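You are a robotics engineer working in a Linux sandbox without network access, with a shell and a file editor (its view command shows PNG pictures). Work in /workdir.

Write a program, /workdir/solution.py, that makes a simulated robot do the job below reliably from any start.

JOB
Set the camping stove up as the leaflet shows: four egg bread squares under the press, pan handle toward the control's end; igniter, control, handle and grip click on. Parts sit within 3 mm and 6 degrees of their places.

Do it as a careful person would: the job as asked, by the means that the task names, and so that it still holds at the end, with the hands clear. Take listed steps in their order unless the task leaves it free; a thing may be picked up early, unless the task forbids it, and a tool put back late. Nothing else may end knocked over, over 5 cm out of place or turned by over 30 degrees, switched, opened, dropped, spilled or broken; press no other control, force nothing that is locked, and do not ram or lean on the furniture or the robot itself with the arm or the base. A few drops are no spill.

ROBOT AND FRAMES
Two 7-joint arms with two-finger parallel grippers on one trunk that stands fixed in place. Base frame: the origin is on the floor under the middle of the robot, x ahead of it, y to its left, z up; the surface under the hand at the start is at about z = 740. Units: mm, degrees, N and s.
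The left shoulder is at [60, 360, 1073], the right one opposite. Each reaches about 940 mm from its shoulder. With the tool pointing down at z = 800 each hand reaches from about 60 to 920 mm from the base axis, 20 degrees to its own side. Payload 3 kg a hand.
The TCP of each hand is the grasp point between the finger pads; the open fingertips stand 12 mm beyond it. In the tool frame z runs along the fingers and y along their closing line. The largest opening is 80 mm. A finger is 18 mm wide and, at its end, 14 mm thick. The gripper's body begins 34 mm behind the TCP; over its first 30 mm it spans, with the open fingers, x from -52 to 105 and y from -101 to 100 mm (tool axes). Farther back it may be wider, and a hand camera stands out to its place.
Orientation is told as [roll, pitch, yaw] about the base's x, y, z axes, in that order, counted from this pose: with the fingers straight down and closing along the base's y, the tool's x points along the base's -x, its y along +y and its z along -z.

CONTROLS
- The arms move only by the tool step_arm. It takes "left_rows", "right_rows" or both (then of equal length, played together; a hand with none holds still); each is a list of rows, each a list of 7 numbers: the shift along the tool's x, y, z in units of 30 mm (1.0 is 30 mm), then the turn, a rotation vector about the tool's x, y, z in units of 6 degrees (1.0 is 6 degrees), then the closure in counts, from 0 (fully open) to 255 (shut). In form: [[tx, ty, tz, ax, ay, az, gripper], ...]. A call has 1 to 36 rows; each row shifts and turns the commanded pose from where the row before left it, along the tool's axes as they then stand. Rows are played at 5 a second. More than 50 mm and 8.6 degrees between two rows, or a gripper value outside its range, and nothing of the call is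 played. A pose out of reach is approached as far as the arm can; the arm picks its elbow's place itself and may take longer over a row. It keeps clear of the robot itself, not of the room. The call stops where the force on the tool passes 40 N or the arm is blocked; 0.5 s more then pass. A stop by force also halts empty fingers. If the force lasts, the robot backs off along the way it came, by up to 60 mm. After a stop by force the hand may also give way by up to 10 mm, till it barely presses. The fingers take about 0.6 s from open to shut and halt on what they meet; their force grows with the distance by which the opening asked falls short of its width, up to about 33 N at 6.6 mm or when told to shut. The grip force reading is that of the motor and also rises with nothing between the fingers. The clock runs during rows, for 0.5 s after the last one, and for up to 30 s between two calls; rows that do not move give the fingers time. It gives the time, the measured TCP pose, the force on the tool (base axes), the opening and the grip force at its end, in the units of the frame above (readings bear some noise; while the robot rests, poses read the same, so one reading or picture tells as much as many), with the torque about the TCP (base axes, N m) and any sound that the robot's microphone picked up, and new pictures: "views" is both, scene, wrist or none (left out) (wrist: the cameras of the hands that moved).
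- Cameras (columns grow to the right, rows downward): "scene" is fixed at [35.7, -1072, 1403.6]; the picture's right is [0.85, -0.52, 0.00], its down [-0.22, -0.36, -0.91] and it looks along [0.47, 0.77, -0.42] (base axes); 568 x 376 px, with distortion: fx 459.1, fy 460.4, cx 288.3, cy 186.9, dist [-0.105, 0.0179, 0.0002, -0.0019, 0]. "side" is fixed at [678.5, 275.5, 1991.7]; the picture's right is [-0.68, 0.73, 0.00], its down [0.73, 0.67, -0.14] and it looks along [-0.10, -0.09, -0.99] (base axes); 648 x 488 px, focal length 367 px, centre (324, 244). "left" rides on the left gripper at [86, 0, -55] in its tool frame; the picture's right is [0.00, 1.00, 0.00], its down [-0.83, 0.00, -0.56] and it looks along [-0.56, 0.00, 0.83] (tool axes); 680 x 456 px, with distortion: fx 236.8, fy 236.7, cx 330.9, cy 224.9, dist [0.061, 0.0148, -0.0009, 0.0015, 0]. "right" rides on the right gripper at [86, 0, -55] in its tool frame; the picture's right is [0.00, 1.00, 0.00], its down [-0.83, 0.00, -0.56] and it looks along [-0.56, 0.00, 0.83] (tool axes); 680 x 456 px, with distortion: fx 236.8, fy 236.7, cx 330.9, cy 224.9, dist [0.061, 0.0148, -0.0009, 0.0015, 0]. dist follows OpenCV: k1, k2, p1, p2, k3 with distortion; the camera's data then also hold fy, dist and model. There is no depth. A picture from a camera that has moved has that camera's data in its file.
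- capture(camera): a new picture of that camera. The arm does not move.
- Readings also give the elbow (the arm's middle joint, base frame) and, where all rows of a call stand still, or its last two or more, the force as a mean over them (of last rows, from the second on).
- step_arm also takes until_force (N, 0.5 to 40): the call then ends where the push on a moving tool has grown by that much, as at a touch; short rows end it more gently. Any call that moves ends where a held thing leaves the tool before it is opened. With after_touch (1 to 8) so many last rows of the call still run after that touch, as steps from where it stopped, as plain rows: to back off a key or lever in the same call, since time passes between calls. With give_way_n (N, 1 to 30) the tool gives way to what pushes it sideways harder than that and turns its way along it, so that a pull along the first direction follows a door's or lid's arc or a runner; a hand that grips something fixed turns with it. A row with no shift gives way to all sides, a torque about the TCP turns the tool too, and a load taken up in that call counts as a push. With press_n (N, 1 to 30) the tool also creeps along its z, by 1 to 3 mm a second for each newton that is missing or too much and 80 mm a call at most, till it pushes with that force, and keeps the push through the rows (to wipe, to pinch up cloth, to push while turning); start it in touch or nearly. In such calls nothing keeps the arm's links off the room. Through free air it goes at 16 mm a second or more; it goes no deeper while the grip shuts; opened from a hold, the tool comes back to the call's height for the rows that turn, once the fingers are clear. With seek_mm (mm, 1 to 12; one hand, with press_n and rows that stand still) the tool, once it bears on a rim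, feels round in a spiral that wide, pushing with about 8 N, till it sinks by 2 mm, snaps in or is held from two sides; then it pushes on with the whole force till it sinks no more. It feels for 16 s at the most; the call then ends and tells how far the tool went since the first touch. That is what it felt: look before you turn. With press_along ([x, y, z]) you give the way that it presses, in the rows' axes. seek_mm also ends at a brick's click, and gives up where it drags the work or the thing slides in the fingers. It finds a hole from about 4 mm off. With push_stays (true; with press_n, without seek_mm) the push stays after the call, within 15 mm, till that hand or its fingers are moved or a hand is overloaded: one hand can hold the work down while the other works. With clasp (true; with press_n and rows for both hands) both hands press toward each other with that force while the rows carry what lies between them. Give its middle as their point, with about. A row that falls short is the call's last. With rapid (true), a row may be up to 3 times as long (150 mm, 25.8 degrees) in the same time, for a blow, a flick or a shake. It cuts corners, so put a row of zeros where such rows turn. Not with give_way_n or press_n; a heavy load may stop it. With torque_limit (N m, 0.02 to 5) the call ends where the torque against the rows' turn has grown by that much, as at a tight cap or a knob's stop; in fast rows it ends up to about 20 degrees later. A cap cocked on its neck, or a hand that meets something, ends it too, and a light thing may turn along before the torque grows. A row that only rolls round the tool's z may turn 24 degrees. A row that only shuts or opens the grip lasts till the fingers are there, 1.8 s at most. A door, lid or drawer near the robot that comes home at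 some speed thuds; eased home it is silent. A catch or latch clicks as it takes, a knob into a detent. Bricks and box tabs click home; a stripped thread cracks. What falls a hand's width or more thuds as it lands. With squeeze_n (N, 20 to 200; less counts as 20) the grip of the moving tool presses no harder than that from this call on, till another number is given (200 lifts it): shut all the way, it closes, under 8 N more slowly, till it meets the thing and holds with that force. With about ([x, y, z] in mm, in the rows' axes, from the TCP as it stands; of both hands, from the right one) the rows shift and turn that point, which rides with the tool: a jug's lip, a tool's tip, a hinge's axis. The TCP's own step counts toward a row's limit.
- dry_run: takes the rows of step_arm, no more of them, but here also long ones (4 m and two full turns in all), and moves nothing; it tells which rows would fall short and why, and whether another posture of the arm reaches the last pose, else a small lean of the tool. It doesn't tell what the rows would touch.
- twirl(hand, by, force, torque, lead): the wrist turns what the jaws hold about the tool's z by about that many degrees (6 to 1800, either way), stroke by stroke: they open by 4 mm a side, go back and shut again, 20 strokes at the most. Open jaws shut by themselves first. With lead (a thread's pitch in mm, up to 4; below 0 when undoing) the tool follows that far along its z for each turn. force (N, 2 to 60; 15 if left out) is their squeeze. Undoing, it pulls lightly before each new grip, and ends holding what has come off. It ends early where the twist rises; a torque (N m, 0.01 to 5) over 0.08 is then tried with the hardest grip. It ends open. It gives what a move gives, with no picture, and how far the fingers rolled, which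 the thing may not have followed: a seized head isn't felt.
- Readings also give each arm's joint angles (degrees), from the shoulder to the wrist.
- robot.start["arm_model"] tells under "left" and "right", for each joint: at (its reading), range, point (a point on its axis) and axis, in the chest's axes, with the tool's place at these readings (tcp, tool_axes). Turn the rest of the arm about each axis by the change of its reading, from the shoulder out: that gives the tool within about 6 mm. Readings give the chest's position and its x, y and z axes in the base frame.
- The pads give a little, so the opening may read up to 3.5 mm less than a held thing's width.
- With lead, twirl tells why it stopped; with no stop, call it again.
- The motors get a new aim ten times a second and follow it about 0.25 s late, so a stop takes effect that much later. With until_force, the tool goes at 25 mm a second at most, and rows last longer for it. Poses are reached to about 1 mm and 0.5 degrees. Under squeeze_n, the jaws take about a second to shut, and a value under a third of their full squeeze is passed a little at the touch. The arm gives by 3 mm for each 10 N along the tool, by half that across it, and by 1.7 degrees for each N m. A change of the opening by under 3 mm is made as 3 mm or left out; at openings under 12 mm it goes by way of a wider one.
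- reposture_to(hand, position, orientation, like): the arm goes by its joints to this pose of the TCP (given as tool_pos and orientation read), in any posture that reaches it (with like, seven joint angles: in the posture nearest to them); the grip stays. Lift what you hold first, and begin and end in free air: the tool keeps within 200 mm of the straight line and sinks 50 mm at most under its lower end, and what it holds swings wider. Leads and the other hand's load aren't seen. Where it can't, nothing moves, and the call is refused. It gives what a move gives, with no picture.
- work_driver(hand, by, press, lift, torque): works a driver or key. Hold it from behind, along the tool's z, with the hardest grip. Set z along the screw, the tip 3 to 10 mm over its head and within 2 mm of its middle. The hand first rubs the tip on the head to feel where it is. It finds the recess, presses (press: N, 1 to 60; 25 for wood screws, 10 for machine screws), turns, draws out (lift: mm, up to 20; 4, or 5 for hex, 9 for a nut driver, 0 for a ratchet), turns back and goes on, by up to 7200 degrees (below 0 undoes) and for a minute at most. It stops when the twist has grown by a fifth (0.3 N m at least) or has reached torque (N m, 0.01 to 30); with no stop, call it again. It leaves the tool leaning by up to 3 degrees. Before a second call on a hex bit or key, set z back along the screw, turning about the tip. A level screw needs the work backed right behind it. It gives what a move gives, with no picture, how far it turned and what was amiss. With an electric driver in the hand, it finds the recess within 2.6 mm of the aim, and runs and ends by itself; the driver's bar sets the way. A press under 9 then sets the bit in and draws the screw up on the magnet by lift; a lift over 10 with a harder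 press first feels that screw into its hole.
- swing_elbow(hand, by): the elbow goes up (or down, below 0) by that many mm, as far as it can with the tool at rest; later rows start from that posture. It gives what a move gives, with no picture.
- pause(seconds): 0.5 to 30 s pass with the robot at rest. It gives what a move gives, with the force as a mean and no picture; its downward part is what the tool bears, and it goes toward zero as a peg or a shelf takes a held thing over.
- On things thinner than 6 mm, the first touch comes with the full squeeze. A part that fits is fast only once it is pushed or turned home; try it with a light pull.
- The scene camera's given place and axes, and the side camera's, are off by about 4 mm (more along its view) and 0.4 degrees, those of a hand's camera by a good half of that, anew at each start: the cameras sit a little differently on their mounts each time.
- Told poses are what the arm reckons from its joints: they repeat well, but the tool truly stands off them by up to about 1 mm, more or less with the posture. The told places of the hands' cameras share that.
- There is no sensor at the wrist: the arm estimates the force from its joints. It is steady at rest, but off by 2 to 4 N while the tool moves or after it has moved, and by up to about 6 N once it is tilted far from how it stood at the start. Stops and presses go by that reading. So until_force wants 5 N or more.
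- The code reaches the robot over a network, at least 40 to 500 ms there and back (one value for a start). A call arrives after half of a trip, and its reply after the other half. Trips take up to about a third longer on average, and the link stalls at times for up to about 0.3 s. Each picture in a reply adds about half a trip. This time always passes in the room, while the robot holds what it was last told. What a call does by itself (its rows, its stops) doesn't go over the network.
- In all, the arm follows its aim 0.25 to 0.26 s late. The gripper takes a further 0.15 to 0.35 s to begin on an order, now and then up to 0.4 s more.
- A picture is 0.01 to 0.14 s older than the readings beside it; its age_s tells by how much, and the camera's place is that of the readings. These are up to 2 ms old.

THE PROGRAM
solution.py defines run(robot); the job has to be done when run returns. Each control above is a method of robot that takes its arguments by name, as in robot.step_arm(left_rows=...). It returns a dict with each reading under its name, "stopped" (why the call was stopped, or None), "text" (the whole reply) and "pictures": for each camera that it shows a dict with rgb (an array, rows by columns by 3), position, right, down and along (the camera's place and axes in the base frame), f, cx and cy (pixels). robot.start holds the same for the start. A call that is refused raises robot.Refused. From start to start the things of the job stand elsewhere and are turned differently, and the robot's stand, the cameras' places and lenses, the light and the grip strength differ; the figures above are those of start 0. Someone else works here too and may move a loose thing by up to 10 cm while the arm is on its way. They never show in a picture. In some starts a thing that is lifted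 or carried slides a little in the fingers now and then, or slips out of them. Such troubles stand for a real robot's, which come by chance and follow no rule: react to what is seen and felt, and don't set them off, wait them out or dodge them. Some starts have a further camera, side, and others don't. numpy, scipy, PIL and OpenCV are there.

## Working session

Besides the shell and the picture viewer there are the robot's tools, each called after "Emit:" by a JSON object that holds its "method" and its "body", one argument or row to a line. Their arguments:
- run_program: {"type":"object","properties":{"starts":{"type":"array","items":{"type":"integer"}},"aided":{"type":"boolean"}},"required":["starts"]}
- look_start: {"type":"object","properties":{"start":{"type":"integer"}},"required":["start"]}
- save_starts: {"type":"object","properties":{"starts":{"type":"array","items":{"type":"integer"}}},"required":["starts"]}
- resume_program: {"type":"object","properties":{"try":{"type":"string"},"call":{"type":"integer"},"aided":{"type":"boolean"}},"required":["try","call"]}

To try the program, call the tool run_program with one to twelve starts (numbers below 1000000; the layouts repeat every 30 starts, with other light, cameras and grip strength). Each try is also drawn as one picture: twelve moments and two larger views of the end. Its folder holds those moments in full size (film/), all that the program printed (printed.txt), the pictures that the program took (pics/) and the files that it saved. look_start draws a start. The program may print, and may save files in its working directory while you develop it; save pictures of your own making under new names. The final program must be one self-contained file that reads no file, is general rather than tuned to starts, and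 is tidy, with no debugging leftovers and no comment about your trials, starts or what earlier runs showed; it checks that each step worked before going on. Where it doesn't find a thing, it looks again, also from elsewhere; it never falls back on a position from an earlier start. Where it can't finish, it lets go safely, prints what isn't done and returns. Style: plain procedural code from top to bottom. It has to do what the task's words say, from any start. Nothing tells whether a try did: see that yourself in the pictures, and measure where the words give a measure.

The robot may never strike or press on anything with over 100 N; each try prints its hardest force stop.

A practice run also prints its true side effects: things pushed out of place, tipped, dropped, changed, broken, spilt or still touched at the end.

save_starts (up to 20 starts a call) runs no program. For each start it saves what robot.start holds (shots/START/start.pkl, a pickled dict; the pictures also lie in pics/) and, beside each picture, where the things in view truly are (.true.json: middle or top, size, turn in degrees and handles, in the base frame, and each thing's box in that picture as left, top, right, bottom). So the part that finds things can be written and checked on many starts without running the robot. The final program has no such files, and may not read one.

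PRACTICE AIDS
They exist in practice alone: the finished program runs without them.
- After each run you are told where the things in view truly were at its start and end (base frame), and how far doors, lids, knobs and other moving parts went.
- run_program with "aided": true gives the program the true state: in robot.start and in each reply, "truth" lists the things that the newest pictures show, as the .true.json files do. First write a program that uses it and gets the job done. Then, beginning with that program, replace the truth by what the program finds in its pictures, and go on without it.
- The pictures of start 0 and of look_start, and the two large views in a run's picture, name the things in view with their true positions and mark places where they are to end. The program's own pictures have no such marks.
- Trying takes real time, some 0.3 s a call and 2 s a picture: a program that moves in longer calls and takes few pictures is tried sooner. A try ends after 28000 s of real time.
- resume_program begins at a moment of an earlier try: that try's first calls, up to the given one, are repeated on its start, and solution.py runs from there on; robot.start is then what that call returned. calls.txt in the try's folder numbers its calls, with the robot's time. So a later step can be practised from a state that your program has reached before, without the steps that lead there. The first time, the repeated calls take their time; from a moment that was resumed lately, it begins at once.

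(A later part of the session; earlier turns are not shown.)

```bash
cd /workdir; cat src/g_job.py; cat src/b_look.py
```

```text
# ---------------------------------------------------------------- handling one part

HOVER = 50 * UP
SOCKETS = CLICKS + ('base', 'ring', 'cover')


def approach(name, hand, at_tool, T):
    """Hovers over at_tool and returns the pose of the part, which was at T, as seen from there."""
    travel(hand, moved(at_tool, HOVER))
    view = look(hand)
    seen = measure(name, T, [view])
    if seen is None:
        raise RuntimeError('it is no longer where it was')
    return way_up(name, seen, [view])


def lower(hand, at_tool, force=7, slack=2.0):
    """Goes down to at_tool, feeling its way at the end, and returns how far short of it the tool is.

    The arm only estimates the force, so a touch more than slack short counts once a further push ends there too.
    """
    short = tool(hand)[2, 3] - at_tool[2, 3]
    move(hand, moved(at_tool, short * UP), moved(at_tool, min(short, 28) * UP), pace=14)
    for _ in range(4):
        move(hand, at_tool, pace=4, until_force=force)
        before, short = short, tool(hand)[2, 3] - at_tool[2, 3]
        if short < slack or short > before - 1.5:
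            break
    return short


def downward(hand, inward=0.19):
    """The way to press, in the tool's axes. The arm yields outward under load; inward makes up for that."""
    radial = unit((tool(hand)[:3, 3] - W['shoulder'][hand]) * [1, 1, 0])
    return (unit(-UP - inward * radial) @ tool(hand)[:3, :3]).tolist()


def rise(hand, by=HOVER):
    move(hand, moved(tool(hand), by), pace=14)


def squeeze(hand):
    return W['last'][hand + '_grasp_force']


def pinch_softly(hand, width):
    """Closes on a bread just until the jaws bear on it.

    Jaws that rest a millimetre off the opening asked would not stay there, so their own opening is asked next.
    """
    for attempt in range(8):
        set_gap(hand, width + OPEN_BY)
        set_gap(hand, width)
        if width - 2.4 < opening(hand) < width + 0.8:
            set_gap(hand, opening(hand) + 0.3)
            if width - 2.8 < opening(hand) < width + 0.8 and (squeeze(hand) > 0.5 or attempt > 2):
                return


def grasp(name, hand, gap):
    """Closes the jaws and tells whether the part is between them."""
    if kind(name) == 'bread':
        pinch_softly(hand, gap - 0.9)
    else:
        set_gap(hand, 0)
    return 0.5 * gap < opening(hand) < gap + 8


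def close_on(name, step, source):
    """Grips the part that rests at source, and returns its pose in the tool's frame."""
    hand = step['hand']
    if lower(hand, source @ step['take']) > 2.5:
        raise RuntimeError('the fingers met something on their way down')
    if not grasp(name, hand, step['gap']):
        raise RuntimeError('the jaws did not close on it')
    # The jaws centre it along their closing line only.
    off = (inverse(tool(hand)) @ source - inverse(step['take']))[:3, 3] * [1, 0, 1]
    return moved(inverse(step['hold']), off)


def note_load(name, hand, held, gap, resting_place):
    """Notes how a part sits in the hand, and where the tool can put it down in case of trouble."""
    W['load'] = dict(hand=hand, name=name, held=held, gap=opening(hand), way_out=resting_place @ inverse(held),
                     squash=min(opening(hand) / (gap + 0.6), 1) if kind(name) == 'bread' else 1)


def take(name, step):
    """Grips a part and lifts it; False if it turns out to lie otherwise than the step was planned for."""
    hand = step['hand']
    get_ready(hand, step['gap'] + OPEN_BY)
    source = approach(name, hand, step['source'] @ step['take'], step['source'])
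    if apart(source, step['source']) > 4 or np.linalg.norm((source - step['source'])[:3, :3]) > 0.3:
        W['things'][name] = source
        return False
    held = close_on(name, step, source)
    note_load(name, hand, held, step['gap'], tool(hand) @ held)
    if name == 'handle' and (opening(hand) < 19) != lies(source):
        # Only the jaws tell for sure whether it lies on its side.
        body = carry(tool(hand) @ held, hull(name))
        upright = flat(*carry(tool(hand) @ held, 7.5 * UP)[:2], body[:, 2].min(), heading(source[:3, 0]))
        release(upright if lies(source) else upright @ LYING[name])
        return False
    del W['things'][name]
    rise(hand)
    check_load(look(hand))
    return True


def check_load(view):
    """Makes sure that the part is still in the hand, and measures how it sits there."""
    load = W['load']
    name, T, at_tool = load['name'], view['tool'] @ load['held'], view['tool']
    wide = radius(name) > 40
    swing = (6, 6, 5) if wide else (0, 0, 0)
    squashed = at_tool @ np.diag([1, load['squash'], 1, 1]) @ load['held']
    firm, firm_support = fit(name, squashed, [view], (4 if wide else 2, 1.2, 1.0, *swing), at_tool)
    slid, slid_support = fit(name, squashed, [view], (12, 1.2, 12, swing[0], 14, swing[2]), at_tool, tries=1500)
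    # Little shows of the igniter and the handle, so edges behind them can pass for a slide.
    if slid_support - firm_support > (max(0.15, 0.9 * firm_support) if name in ('igniter', 'handle') else 0.11):
        T = slid @ inverse(squashed) @ T
    elif firm_support > CONVINCING[kind(name)] and wide and name != 'handle':
        T = firm
    shown = max(firm_support, slid_support) > CONVINCING[kind(name)] and (kind(name) != 'bread' or golden(T, view))
    if opening(load['hand']) < 0.5 * load['gap'] or (squeeze(load['hand']) < 0.45 and not shown):
        W['load'] = None
        W['fallen'].add(name)
        raise RuntimeError('it is no longer in the hand')
    if name == 'control':
        T = oriented(name, T, [view])
    load['held'] = inverse(at_tool) @ T
    return T


def carry_to(target):
    """Carries the load to just over target and returns what the hand's camera sees there."""
    load = W['load']
    travel(load['hand'], moved(target @ inverse(load['held']), HOVER), carry(load['held'], hull(load['name'], 8)))
    view = look(load['hand'])
    check_load(view)
    return view


def set_level(target):
    """The tool's pose that puts the load at target; a round part keeps the turn that it has."""
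    load = W['load']
    if not PERIOD[kind(load['name'])] and load['name'] != 'control':
        now = inverse(target) @ tool(load['hand']) @ load['held']
        target = target @ flat(0, 0, 0, heading(now[:3, 0]))
    return target @ inverse(load['held'])


def release(at, gap=None):
    load, W['load'] = W['load'], None
    W['things'][load['name']] = at
    set_gap(load['hand'], gap or load['gap'] + 1.6 * LOOSE_BY)
    rise(load['hand'])


def set_down(target):
    """Sets the load down in the open."""
    name, hand = W['load']['name'], W['load']['hand']
    carry_to(target)
    lower(hand, moved(set_level(target), -(0.5 if kind(name) == 'bread' else 4) * UP), 5, 6)
    release(target)
    seen = measure(name, target, [look(hand)], 12)
    if seen is None:
        W['fallen'].add(name)
        raise RuntimeError('it did not stay where it was set down')
    W['things'][name] = seen


def hand_over(options):
    """Passes the load to the other hand, which takes it from the far side, and returns where that can set it down."""
    load = W['load']
    name, giver, taker = load['name'], load['hand'], partner(load['hand'])
    step = plan_meeting(load, options)
    if step is None:
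        raise RuntimeError('the other hand cannot take it over')
    travel(giver, step['place'], carry(load['held'], hull(name, 8)))
    set_gap(taker, step['gap'] + OPEN_BY)
    end = tool(giver) @ step['offset']
    travel(taker, end @ pose(-STAND_OFF * UP))
    if not move(taker, end, pace=5, until_force=10) and grasp(name, taker, step['gap']):
        note_load(name, taker, inverse(step['hold']), step['gap'], step['target'])
    idle = partner(W['load']['hand'])
    set_gap(idle, opening(idle) + OPEN_BY)
    move(idle, tool(idle) @ pose(-STAND_OFF * UP), pace=10)
    park(idle)
    if idle == taker:
        raise RuntimeError('the other hand did not get hold of it')
    return step['target']


def drag(name, step):
    """Draws a part that is out of the jaws' reach nearer, with a fingertip."""
    hand, T = step['hand'], W['things'][name]
    back = -20 * step['start'][:3, 2]
    get_ready(hand, step['gap'])
    seen = W['things'][name] = approach(name, hand, moved(step['start'], back), T)
    if apart(seen, T) > 2:
        return
    start = moved(step['start'], (seen - T)[:3, 3])
    if lower(hand, moved(start, back + 2 * UP)) > 2:
        raise RuntimeError('the fingers met something on their way down')
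    move(hand, moved(start, 2 * UP), moved(start, -3 * UP), pace=3, until_force=6)
    strokes = int(np.linalg.norm(step['shift']) / 3) + 1
    stroke = np.r_[step['shift'] @ tool(hand)[:3, :3] / 30 / strokes, 0, 0, 0]
    send(hand, [np.zeros(6)] * 6 + [stroke] * strokes, press_n=4 if kind(name) == 'bread' else 7,
         press_along=downward(hand, 0))
    move(hand, moved(tool(hand), 3 * UP + back), moved(tool(hand), HOVER + back), pace=10)
    seen = measure(name, moved(seen, step['shift']), [look(hand)], 15, twists=(0, -18, 18, -36, 36))
    if seen is None:
        W['fallen'].add(name)
        raise RuntimeError('it did not follow the fingers')
    W['things'][name] = seen
# ---------------------------------------------------------------- pictures

# Edges of a finger as the hand camera sees them: tool x, y outward from the pad's face, z.
FINGER_EDGES = np.array([
    [(8.97, 14.17, 9.17), (8.28, -0.23, 9.25)], [(9.06, 9.16, 8.58), (8.87, 9.4, -6.26)],
    [(8.8, 7.68, -6.75), (-8.41, 7.86, -6.34)], [(-8.41, 7.86, -6.34), (-8.75, 0.5, -5.66)],
    [(8.97, 14.17, 9.17), (8.77, 14.42, -6.59)], [(8.78, 16.07, -6.8), (10.45, 25.13, -22.98)],
    [(10.45, 25.13, -22.98), (10.18, 25.36, -29.11)], [(-8.41, 7.86, -6.34), (-10.35, 16.22, -20.71)],
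    [(10.07, 11.74, -23.18), (10.61, 11.29, -31.45)], [(10.22, 16.51, -23.2), (10.07, 11.74, -23.18)]])
FINGER_SHIFT = vec(0.3, 0.0, 0.0)

# The boxes that hold a finger: x, y outward from the pad's face, z.
FINGER_BOXES = [((-9, 9), (0, 14.4), (-7, 12)), ((-10.5, 10.5), (7, 20), (-15, -7)),
                ((-10.5, 10.5), (11, 26), (-34, -15))]


def project(view, points):
    """Pixels of points; those behind the lens or far to its side land outside the picture."""
    q = (points - view['at'][:3, 3]) @ view['at'][:3, :3]
    depth = np.maximum(q[..., 2], 1e-3)
    x, y = np.clip(q[..., 0] / depth, -3, 3), np.clip(q[..., 1] / depth, -3, 3)
    k1, k2, p1, p2 = view['dist'][:4]
    r2 = x * x + y * y
    k = 1 + r2 * (k1 + k2 * r2)
    return np.stack([view['f'] * (x * k + 2 * p1 * x * y + p2 * (r2 + 2 * x * x)) + view['cx'],
                     view['fy'] * (y * k + p1 * (r2 + 2 * y * y) + 2 * p2 * x * y) + view['cy']], -1)


def sample(image, pixels, smooth=cv2.INTER_LINEAR):
    shape = pixels.shape[:-1]
    grid = np.ascontiguousarray(pixels, np.float32).reshape(-1, shape[-1], 2)
    return cv2.remap(image, grid, None, smooth).reshape(shape + image.shape[2:])


def finger_corners(gap, side):
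    return [np.array([(x, side * (gap / 2 + y), z) for x, y, z in itertools.product(*box)])
            for box in FINGER_BOXES]


def make_view(picture, hand, at_tool, gap):
    """A hand camera's picture with its true place and a mask of what the fingers leave free."""
    view = {key: picture[key] for key in ('f', 'fy', 'cx', 'cy', 'dist')}
    view.update(at=at_tool @ W['lens'][hand], tool=at_tool, hand=hand, rgb=picture['rgb'], slopes={})
    view['soft'] = cv2.GaussianBlur(picture['rgb'].astype(np.float32), (0, 0), 0.6) + 25
    view['frame'] = np.zeros(picture['rgb'].shape[:2], np.float32)
    view['frame'][4:-20, 4:-4] = 1
    view['free'] = view['frame'].copy()
    for side in (-1, 1):
        for corners in finger_corners(gap, side):
            rim = cv2.convexHull(project(view, carry(at_tool, corners)).round().astype(np.int32))
            cv2.fillConvexPoly(view['free'], rim, 0)
    view['free'] = cv2.erode(view['free'], np.ones((7, 7)))
    return view


def slopes(view, blur):
    """The products of the colour gradients, from which an edge of any direction can be read."""
    if blur not in view['slopes']:
        soft = np.log(cv2.GaussianBlur(view['soft'], (0, 0), blur))
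        gx, gy = (cv2.Sobel(soft, -1, *order) * (blur + 0.5) / 8 for order in ((1, 0), (0, 1)))
        view['slopes'][blur] = np.dstack([(gx * gx).sum(2), (gx * gy).sum(2), (gy * gy).sum(2)])
    return view['slopes'][blur]


def hidden(points, eye, things):
    """Which points the things, given as (name, pose), hide from eye."""
    hit = np.zeros(len(points), bool)
    for name, T in things:
        starts, rays = carry(inverse(T), points), unit((eye - points) @ T[:3, :3])
        layers = np.unique([(s['z0'] + 0.4, s['z1'] - 0.4) for s in SHAPES[kind(name)]])
        lengths = np.c_[np.tile(np.geomspace(1.2, 110, 26), (len(points), 1)),
                        np.clip((layers - starts[:, 2:]) / (rays[:, 2:] + 1e-9), 1.2, 200)]
        local = starts[:, None] + lengths[..., None] * rays[:, None]
        near = (np.abs(local[..., :2]).max(-1) < radius(name)) & (local[..., 2] < height(name))
        solid = np.zeros(near.shape, bool)
        solid[near] = inside(name, local[near], -0.25)
        hit |= solid.any(1)
    return hit


def in_sight(view, points):
    pixels = project(view, points)[None]
    ahead_of_fingers = carry(inverse(view['tool']), points)[:, 0] > 11
    return np.where(ahead_of_fingers, sample(view['frame'], pixels)[0], sample(view['free'], pixels)[0]) > 0.9


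def visible_edges(name, T, view, others=()):
    eye = view['at'][:3, 3]
    points, tangents = outline(name, carry(inverse(T), eye), lies(T))
    points, tangents = carry(T, points), tangents @ T[:3, :3].T
    shown = in_sight(view, points)
    shown[shown] = ~hidden(points[shown], eye, [(name, T), *others])
    return points[shown], tangents[shown]


# ---------------------------------------------------------------- fitting a shape to edges

def nudges(steps, pivot):
    """Rigid motions from rows of shifts and turns in the pivot's axes."""
    D = np.tile(np.eye(4), (len(steps), 1, 1))
    D[:, :3, :3], D[:, :3, 3] = turn(steps[:, 3:]), steps[:, :3]
    return pivot @ D @ inverse(pivot)


def trace(view, edges, D):
    """Pixels and unit normals of the edge points under each of the motions D."""
    points, tangents = edges
    R = D[:, :3, :3].transpose(0, 2, 1)
    placed = points @ R + D[:, None, :3, 3]
    pixels = project(view, placed)
    along = project(view, placed + 0.3 * tangents @ R) - pixels
    along /= np.linalg.norm(along, axis=-1, keepdims=True) + 1e-9
    return pixels, along[..., ::-1] * [-1, 1]


def edge_strength(view, edges, D, blur):
    """For each motion and point, from 0 to 1, how well the picture has an edge of that direction."""
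    pixels, n = trace(view, edges, D)
    xx, xy, yy = np.moveaxis(sample(slopes(view, blur), pixels), -1, 0)
    across = np.maximum(xx * n[..., 0] ** 2 + 2 * xy * n[..., 0] * n[..., 1] + yy * n[..., 1] ** 2, 0)
    across, along = np.sqrt(across), np.sqrt(np.maximum(xx + yy - across, 0))
    return np.maximum(across - 2 * along, 0) / (across + 0.06)


def nearest_edges(view, pixels, normals, reach):
    """How far along its normal the strongest edge near each pixel lies, and whether there is one."""
    steps = np.arange(-reach - 1, reach + 1.01, 0.5)
    profile = sample(view['soft'], pixels[:, None] + steps[:, None] * normals[:, None], cv2.INTER_CUBIC)
    slope = np.linalg.norm(profile[:, 2:] - profile[:, :-2], axis=2)
    best = 1 + np.argmax(slope[:, 1:-1], 1)
    a, b, c = (slope[np.arange(len(best)), best + k] for k in (-1, 0, 1))
    fraction = np.clip(0.5 * (a - c) / np.minimum(a - 2 * b + c, -1e-6), -1, 1)
    return steps[best + 1] + 0.5 * fraction, (b >= a) & (b >= c) & (b > 0.03 * profile.mean((1, 2)))


def search_edges(pairs, pivot, span, tries):
    """The motion within span that lays the edges best on the pictures, found from coarse to fine."""
    rng = np.random.default_rng(0)
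    pairs = [(view, (p[::len(p) // 50 + 1], t[::len(p) // 50 + 1])) for view, (p, t) in pairs]
    scales = [view['f'] / np.linalg.norm(p.mean(0) - view['at'][:3, 3]) for view, (p, _) in pairs]
    lever = np.radians(max(np.linalg.norm(p - pivot[:3, 3], axis=1).max() for _, (p, _) in pairs))
    extent = span * np.repeat([1, lever], 3)
    pitch = max((np.prod(np.maximum(2 * extent, 1)[span > 0]) / tries) ** (1 / np.count_nonzero(span)), 0.5)
    steps = rng.uniform(-1, 1, (tries, 6)) * span
    steps[0] = 0
    for _ in range(4):
        score = 0
        for (view, edges), scale in zip(pairs, scales):
            blur = float(np.clip(2 ** np.round(np.log2(0.5 * pitch * scale)), 1, 4))
            score = score + edge_strength(view, edges, nudges(steps, pivot), blur).sum(1)
        leaders = steps[np.argsort(-score)[:12]]
        spread = np.minimum(span / 2, 0.6 * pitch / np.repeat([1, lever], 3))
        steps = np.vstack([leaders, np.repeat(leaders, 20, 0) + rng.normal(size=(240, 6)) * spread])
        steps = np.clip(steps, -span, span)
        pitch *= 0.55
    return leaders[0]


def polish_edges(pairs, pivot, span, step):
    """Least squares from step on, to a fraction of a pixel. A step of span weighs as much as one pixel's miss."""
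    free = np.flatnonzero(span)
    step = step.copy()
    for reach in (2.5, 2, 1.5, 1.5, 1.5):
        D = nudges(np.vstack([step, step + 1e-3 * np.eye(6)[free]]), pivot)
        H, g = np.diag(1 / span[free] ** 2), -step[free] / span[free] ** 2
        for view, edges in pairs:
            pixels, normals = trace(view, edges, D)
            miss, found = nearest_edges(view, pixels[0], normals[0], reach)
            J = ((pixels[1:] - pixels[0]) * normals[0]).sum(-1) / 1e-3
            weight = found / (1 + (miss / (0.4 * reach)) ** 2)
            H, g = H + (J * weight) @ J.T, g + (J * weight) @ miss
        step[free] += np.linalg.solve(H, g)
    return step


def fit(name, T, views, span, pivot=None, others=(), tries=500):
    """The pose near T that fits the views best, and the share of its edges that they confirm.

    span limits the shifts and turns along the axes of pivot, by default the room's at the part.
    """
    pivot = pose(T[:3, 3]) if pivot is None else pivot
    span = np.array(span, float)
    D = np.eye(4)[None]
    for coarse in (True, False):
        edges = [visible_edges(name, D[0] @ T, view, others) for view in views]
        pairs = [(view, (carry(inverse(D[0]), points), tangents @ D[0, :3, :3]))
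                 for view, (points, tangents) in zip(views, edges) if len(points) >= 12]
        if not pairs:
            return T, 0.0
        step = search_edges(pairs, pivot, span, tries) if coarse else polish_edges(pairs, pivot, span / 4, step)
        D = nudges(step[None], pivot)
    return D[0] @ T, float(np.concatenate([edge_strength(view, edges, D, 1.0)[0] for view, edges in pairs]).mean())


def calibrate(hand, picture, at_tool, gap):
    """Finds how the hand camera really sits on its mount, from where it sees the fingers."""
    W['lens'][hand] = inverse(at_tool) @ pose(picture['position'],
                                              np.c_[picture['right'], picture['down'], picture['along']])
    view = make_view(picture, hand, at_tool, gap)
    ends = np.vstack([(FINGER_EDGES + FINGER_SHIFT + [0, gap / 2, 0]) * [1, side, 1] for side in (-1, 1)])
    along = ends[:, 1] - ends[:, 0]
    points = ends[:, :1] + np.linspace(0.15, 0.85, 8)[:, None] * along[:, None]
    tangents = np.repeat(along / np.linalg.norm(along, axis=1, keepdims=True), 8, 0)
    pairs = [(view, (carry(at_tool, points.reshape(-1, 3)), tangents @ at_tool[:3, :3].T))]
    step = search_edges(pairs, view['at'], vec(6, 6, 12, 0, 0, 0), 8000)
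    step = polish_edges(pairs, view['at'], vec(6, 6, 12, 0.4, 0.4, 0.4), step)
    W['lens'][hand] = W['lens'][hand] @ inverse(nudges(step[None], np.eye(4))[0])
```

```bash
cd /workdir; cat tmp/rb.py; cat dev/off.py; cat tmp/sq.py; nproc; cat dev/lg.py
```

```text
# rebuild the world of an unaided run at the survey that begins with capture call c
exec(open('/workdir/dev/off.py').read())
MOUNT=pose(LENS,np.c_[[0,1,0],[-.82646,0,-.563],[-.563,0,.82646]])
def pic(f):
    j=json.load(open(f[:-4]+'.json')); j['rgb']=cv2.imread(f)[:,:,::-1].copy(); j.setdefault('fy',j['f'])
    return j,pose(j['position'],np.c_[j['right'],j['down'],j['along']])@inverse(MOUNT)
def rebuild(run):
    global FS,CAPS
    d=f'/workdir/runs/{run}'; W['lens']={}
    FS=[f for f in sorted(glob.glob(d+'/pics/*.png'),key=lambda f:int(f.split('/')[-1].split('_')[0])) if not f.split('/')[-1].startswith('000')]
    CAPS=[int(l.split()[0]) for l in open(d+'/calls.txt') if 'capture' in l]
    for h in SIDE:
        j,T=pic(next(f for f in FS if f.endswith(h+'.png'))); calibrate(h,j,T,79.9)
    W.update(things={},fitted=[],load=None,shoulder={h:vec(60,360*SIDE[h],1073) for h in SIDE},room=np.full(MAP.shape[:2],TABLE,np.float32))
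def views_at(c,n=7,gap=79.9):
    out=[]
    for f in FS[CAPS.index(c):][:n]:
        j,T=pic(f); out.append(make_view(j,f.split('_')[-1][:-4],T,gap)); add_tones(out[-1])
    return out
def resurvey(c):
    global look_round
    queue=views_at(c,13); look_round=lambda o:[queue.pop(0) for _ in range(sum(map(len,o.values())))]
    survey()
def fitted_upto(last):
    for n in SEATS:
        W['things'][n]=seat(n); W['fitted'].append(n)
        if n==last: break
def show(): print('; '.join(f'{n} {T[:3,3].round()} y{heading(T[:3,0]):.0f} t{tilt(T):.0f}' for n,T in W['things'].items() if n not in W['fitted'][1:]))
# offline helpers: exec the src modules, load survey data
import glob,pickle,sys,time,json,warnings
warnings.simplefilter('ignore')
for f in sorted(glob.glob('/workdir/src/[a-z]_*.py')): exec(compile(open(f).read(),f,'exec'))
np.set_printoptions(suppress=True,precision=2,linewidth=170)
W['fallen']={'igniter'}; W['failed']=[]
L=lambda f:pickle.load(open(f,'rb'))
NAMES={'camping stove':'stove','drip bowl':'bowl','burner base':'base','flame ring':'ring','flame cover':'cover','pot stand':'stand','griddle pan':'pan','egg bread square':'bread','bread press':'press','igniter':'igniter','gas control':'control','griddle handle':'handle','press grip':'grip'}
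def true_pose(t):
    n=NAMES[t['name']]; off={'stove':(0,7,0),'pan':(16.5,0,0),'handle':(51.5,0,0)}.get(n,(0,0,0)); p=np.array(t['centre'],float)-spin(t['yaw'])@off; p[2]=t['foot_top_z'][0]
    return n,flat(*p,t['yaw'])
def truth_of(s):
    things={}
    for f in glob.glob(f'/workdir/shots/{s}/pics/*.true.json'):
        for t in json.load(open(f))['things']: things[(t['name'],tuple(t['centre']))]=t
    return [true_pose(t) for t in things.values() if t['name'] in NAMES]
def tool_of(r,h): return pose(r[h+'_tool_pos'],Rotation.from_euler('xyz',r[h+'_orientation'],degrees=True).as_matrix()@DOWN)
def cal_start(s):
    d=L(f'/workdir/shots/{s}/start.pkl'); W['lens']={}
    for h in SIDE: calibrate(h,d['pictures'][h],tool_of(d,h),d[h+'_finger_gap'])
    return d
def old_view(f,h=None):
    p=L(f); h=p.get('hand',h); at=pose(p['position'],np.c_[p['right'],p['down'],p['along']])
    if 'tool' in p: T=pose(*p['tool'])
    else: T=at@inverse(pose(LENS,np.c_[[0,1,0],[-.82646,0,-.563],[-.563,0,.82646]]))
    v=make_view(p,h,T,p.get('gap',80)); v['name']=f.split('/')[-1][:-4]; return v
def overlay(name,T,view,size=300,others=()):
    P=visible_edges(name,T,view,others)[0]
    u=project(view,carry(T,hull(name))); u=np.clip(u,0,[680,456]); lo=u.min(0);hi=u.max(0); c=(lo+hi)/2; k=size/(max(hi-lo)*1.2+10)
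    im=cv2.warpAffine((255*(view['rgb'][:,:,::-1]/255)**.7).astype(np.uint8),np.array([[k,0,size/2-k*c[0]],[0,k,size/2-k*c[1]]]),(size,size),flags=cv2.INTER_CUBIC)
    for q in project(view,P): cv2.circle(im,tuple(int(a) for a in (k*(q-c)+size/2)*16),14,(0,0,255) if kind(name)!='grip' else (0,255,0),-1,cv2.LINE_AA,4)
    return np.ascontiguousarray(im[::-1,::-1])
def sheet(T,out='/workdir/tmp/a.png',cols=5):
    T=list(T)
    while len(T)%cols: T.append(T[0]*0)
    cv2.imwrite(out,np.vstack([np.hstack(T[i:i+cols]) for i in range(0,len(T),cols)]))
def loopfit(name,groups):
    """groups: [(T,views,span)], prints corrected (half size, z) of each edge loop"""
    keys=[(k,e) for k,s in enumerate(SHAPES[name]) for e in s['edges'] if e!='s']; nk=len(keys); x=np.zeros(2*nk+6*len(groups))
    def geo(k,e):
        s=SHAPES[name][k]; return {'t':(s['z1'],0),'b':(s['z0'],s['flare']),'i':(s['z1'],s['wall']),'u':(s['z0'],s['wall'])}[e]
    for reach in (3,2,1.5,1.5,1.5):
        pri=np.r_[np.full(2*nk,1/2**2),np.concatenate([1/np.maximum(np.array(g[2],float),1e-3)**2 for g in groups])]; H=np.diag(pri); b=-pri*x; cnt=np.zeros(nk)
        for gi,(T,views,span) in enumerate(groups):
            o=2*nk+6*gi
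            for v in views:
                for n,(k,e) in enumerate(keys):
                    P,Tn=loop(SHAPES[name][k],*geo(k,e),1.5); N=np.cross(Tn,UP); eye=v['at'][:3,3]
                    ok=in_sight(v,carry(T,P))&~hidden(carry(T,P),eye,[(name,T)])
                    if ok.sum()<3: continue
                    P,Tn,N=P[ok],Tn[ok],N[ok]
                    def f(x): 
                        D=nudges(x[None,o:o+6],pose(T[:3,3])); u,nn=trace(v,(carry(T,P+x[2*n]*N+x[2*n+1]*UP),Tn@T[:3,:3].T),D); return u[0],nn[0]
                    u,nn=f(x); m,fo=nearest_edges(v,u,nn,reach); J=np.zeros((len(x),len(u)))
                    for j in [2*n,2*n+1,*range(o,o+6)]: J[j]=((f(x+1e-3*np.eye(len(x))[j])[0]-u)*nn).sum(1)/1e-3
                    w=fo/(1+(m/(.4*reach))**2); H+=(J*w)@J.T; b+=(J*w)@m; cnt[n]+=w.sum()/len(groups)
        x+=np.linalg.solve(H,b)
    for n,(k,e) in enumerate(keys[:8]):
        z,ins=geo(k,e); print(f'   {name} solid {k} {e}: b={SHAPES[name][k]["b"]-ins+x[2*n]:.2f} z={z+x[2*n+1]:.2f} (d {x[2*n]:+.2f} {x[2*n+1]:+.2f}) n={cnt[n]:.0f}')
def run_view(run,n):
    r,_,st=str(run).partition('_'); d=L(glob.glob(f'/workdir/runs/{int(r):03d}_start{st or "*"}/v{n:03d}.pkl')[0]); d['rgb']=cv2.imdecode(d['jpg'],1)
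    W.setdefault('lens',{})[d['hand']]=inverse(d['tool'])@d['at']
    v=make_view(d,d['hand'],d['tool'],d['gap']); v.update(things=d['things'],load=d['load'],truth=d['truth'],n=n); return v
def crop(view,p,half=25,size=300,gamma=.7):
    c=project(view,np.array(p,float)); k=size/(2*half*view['f']/((np.array(p)-view['at'][:3,3])@view['at'][:3,2]))
    im=cv2.warpAffine((255*(view['rgb'][:,:,::-1]/255)**gamma).astype(np.uint8),np.array([[k,0,size/2-k*c[0]],[0,k,size/2-k*c[1]]]),(size,size),flags=cv2.INTER_CUBIC)
    return np.ascontiguousarray(im[::-1,::-1])
def whole(view,things,scale=.62):
    im=(255*(view['rgb'][:,:,::-1]/255)**.7).astype(np.uint8)
    for n,T in things:
        for q in project(view,visible_edges(n,T,view,[o for o in things if o[0]!=n])[0]): cv2.circle(im,tuple(int(a) for a in q*16),16,(0,0,255),-1,cv2.LINE_AA,4)
    return cv2.resize(np.ascontiguousarray(im[::-1,::-1]),None,fx=scale,fy=scale,interpolation=cv2.INTER_AREA)
def truths(v):
    tr=v['truth']; tr=tr['things'] if isinstance(tr,dict) else tr
    return [true_pose(t) for t in tr if t['name'] in NAMES]
def shapefit(name,make,x0,groups,prior=1.5):
    """groups: [(T,views,span,others)]; make(x)->shape list"""
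    nk=len(x0); x=np.r_[x0,np.zeros(6*len(groups))].astype(float); xin=x.copy()
    for reach in (3,2,1.5,1.5,1.5,1.5):
        pri=np.r_[np.full(nk,1/prior**2),np.concatenate([1/np.maximum(np.array(g[2],float),1e-3)**2 for g in groups])]; H=np.diag(pri); b=-pri*(x-xin); res=[]
        for gi,(T,views,span,others) in enumerate(groups):
            o=nk+6*gi
            for v in views:
                eye=v['at'][:3,3]
                def f(x,ok=None):
                    SHAPES[name]=make(x[:nk]); P,Tn=outline(name,carry(inverse(T),eye)); P=carry(T,P); Tn=Tn@T[:3,:3].T
                    if ok is None: return in_sight(v,P)&~hidden(P,eye,[(name,T),*others])
                    u,nn=trace(v,(P[ok],Tn[ok]),nudges(x[None,o:o+6],pose(T[:3,3]))); return u[0],nn[0]
                ok=f(x)
                if ok.sum()<5: continue
                u,nn=f(x,ok); m,fo=nearest_edges(v,u,nn,reach); J=np.zeros((len(x),len(u)))
                for j in [*range(nk),*range(o,o+6)]: J[j]=((f(x+1e-5*np.eye(len(x))[j],ok)[0]-u)*nn).sum(1)/1e-5
                w=fo/(1+(m/(.4*reach))**2); H+=(J*w)@J.T; b+=(J*w)@m; res.append(np.mean(w))
        x+=np.linalg.solve(H,b)
    SHAPES[name]=make(x[:nk]); print(name,x[:nk],'+-',np.sqrt(np.diag(np.linalg.inv(H)))[:nk],'inl',round(np.mean(res),2)); return x[:nk],x[nk:].reshape(-1,6)
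# sheet of the pictures of a run from one capture call on (survey pictures skipped unless 'all')
import glob,json,cv2,sys,numpy as np
d=f'runs/{sys.argv[1]}'; c0,n=int(sys.argv[2]),int(sys.argv[3])
fs=[f for f in sorted(glob.glob(d+'/pics/*.png'),key=lambda f:int(f.split('/')[-1].split('_')[0])) if not f.split('/')[-1].startswith('000')]
caps=[l.split() for l in open(d+'/calls.txt') if 'capture' in l]
P=[np.array(json.load(open(f[:-4]+'.json'))['position']) for f in fs]
S=[k for k in range(len(fs)) if np.linalg.norm(P[k]-P[0])<4]
print('surveys at calls',[(caps[k][0],caps[k][1]) for k in S])
skip={k+j for k in S for j in range(7) if j!=3} if len(sys.argv)<5 else ()
T=[]
for k in [k for k in range(len(fs)) if int(caps[k][0])>=c0 and k not in skip][:n]:
    im=cv2.resize(cv2.imread(fs[k])[20:440,100:560],(300,274)); cv2.putText(im,f'{caps[k][0]} {fs[k].split("_")[-1][0]} {P[k].round().astype(int)}',(3,16),0,.5,(255,255,255),2); T.append(im)
while len(T)%5: T.append(T[0]*0)
cv2.imwrite('tmp/a.png',np.vstack([np.hstack(T[i:i+5]) for i in range(0,len(T),5)]))
2
import sys,glob,re
r,_,st=sys.argv[1].partition('_'); f=glob.glob(f'/workdir/runs/{int(r):03d}_start{st or "*"}/log.txt')[0]; a=float(sys.argv[2]) if len(sys.argv)>2 else 0; b=float(sys.argv[3]) if len(sys.argv)>3 else 1e9; pat=sys.argv[4] if len(sys.argv)>4 else ''
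for l in open(f):
    try: t=float(l.split()[0])
    except Exception: print(l.rstrip()); continue
    if not a<=t<=b or not re.search(pat,l): continue
    if not pat and (re.search(r'^\s*\S+\s+[lr] 1  \[',l) and re.search(r' 0\.[0-3] el',l) or 'REPOSTURE' in l): continue
    l=re.sub(r'stopped in row (\d+) \((left|right) hand\): the force on the tool changed.*','TOUCH',l)
    l=re.sub(r"array|'|until_force|truetilt|\(|\)|,",'',l); l=re.sub(r'-?0\. ','0 ',l); l=re.sub(r' +',' ',l).replace('[ ','[').replace(' ]',']').replace('-0.]','0]').replace('[0 0 0.]','0').replace('[0 0 0]','0')
    if 'SURVEY' in l and len(sys.argv)<6: l=l[:l.index(']')+1]
    print(l.strip()[:210])
```

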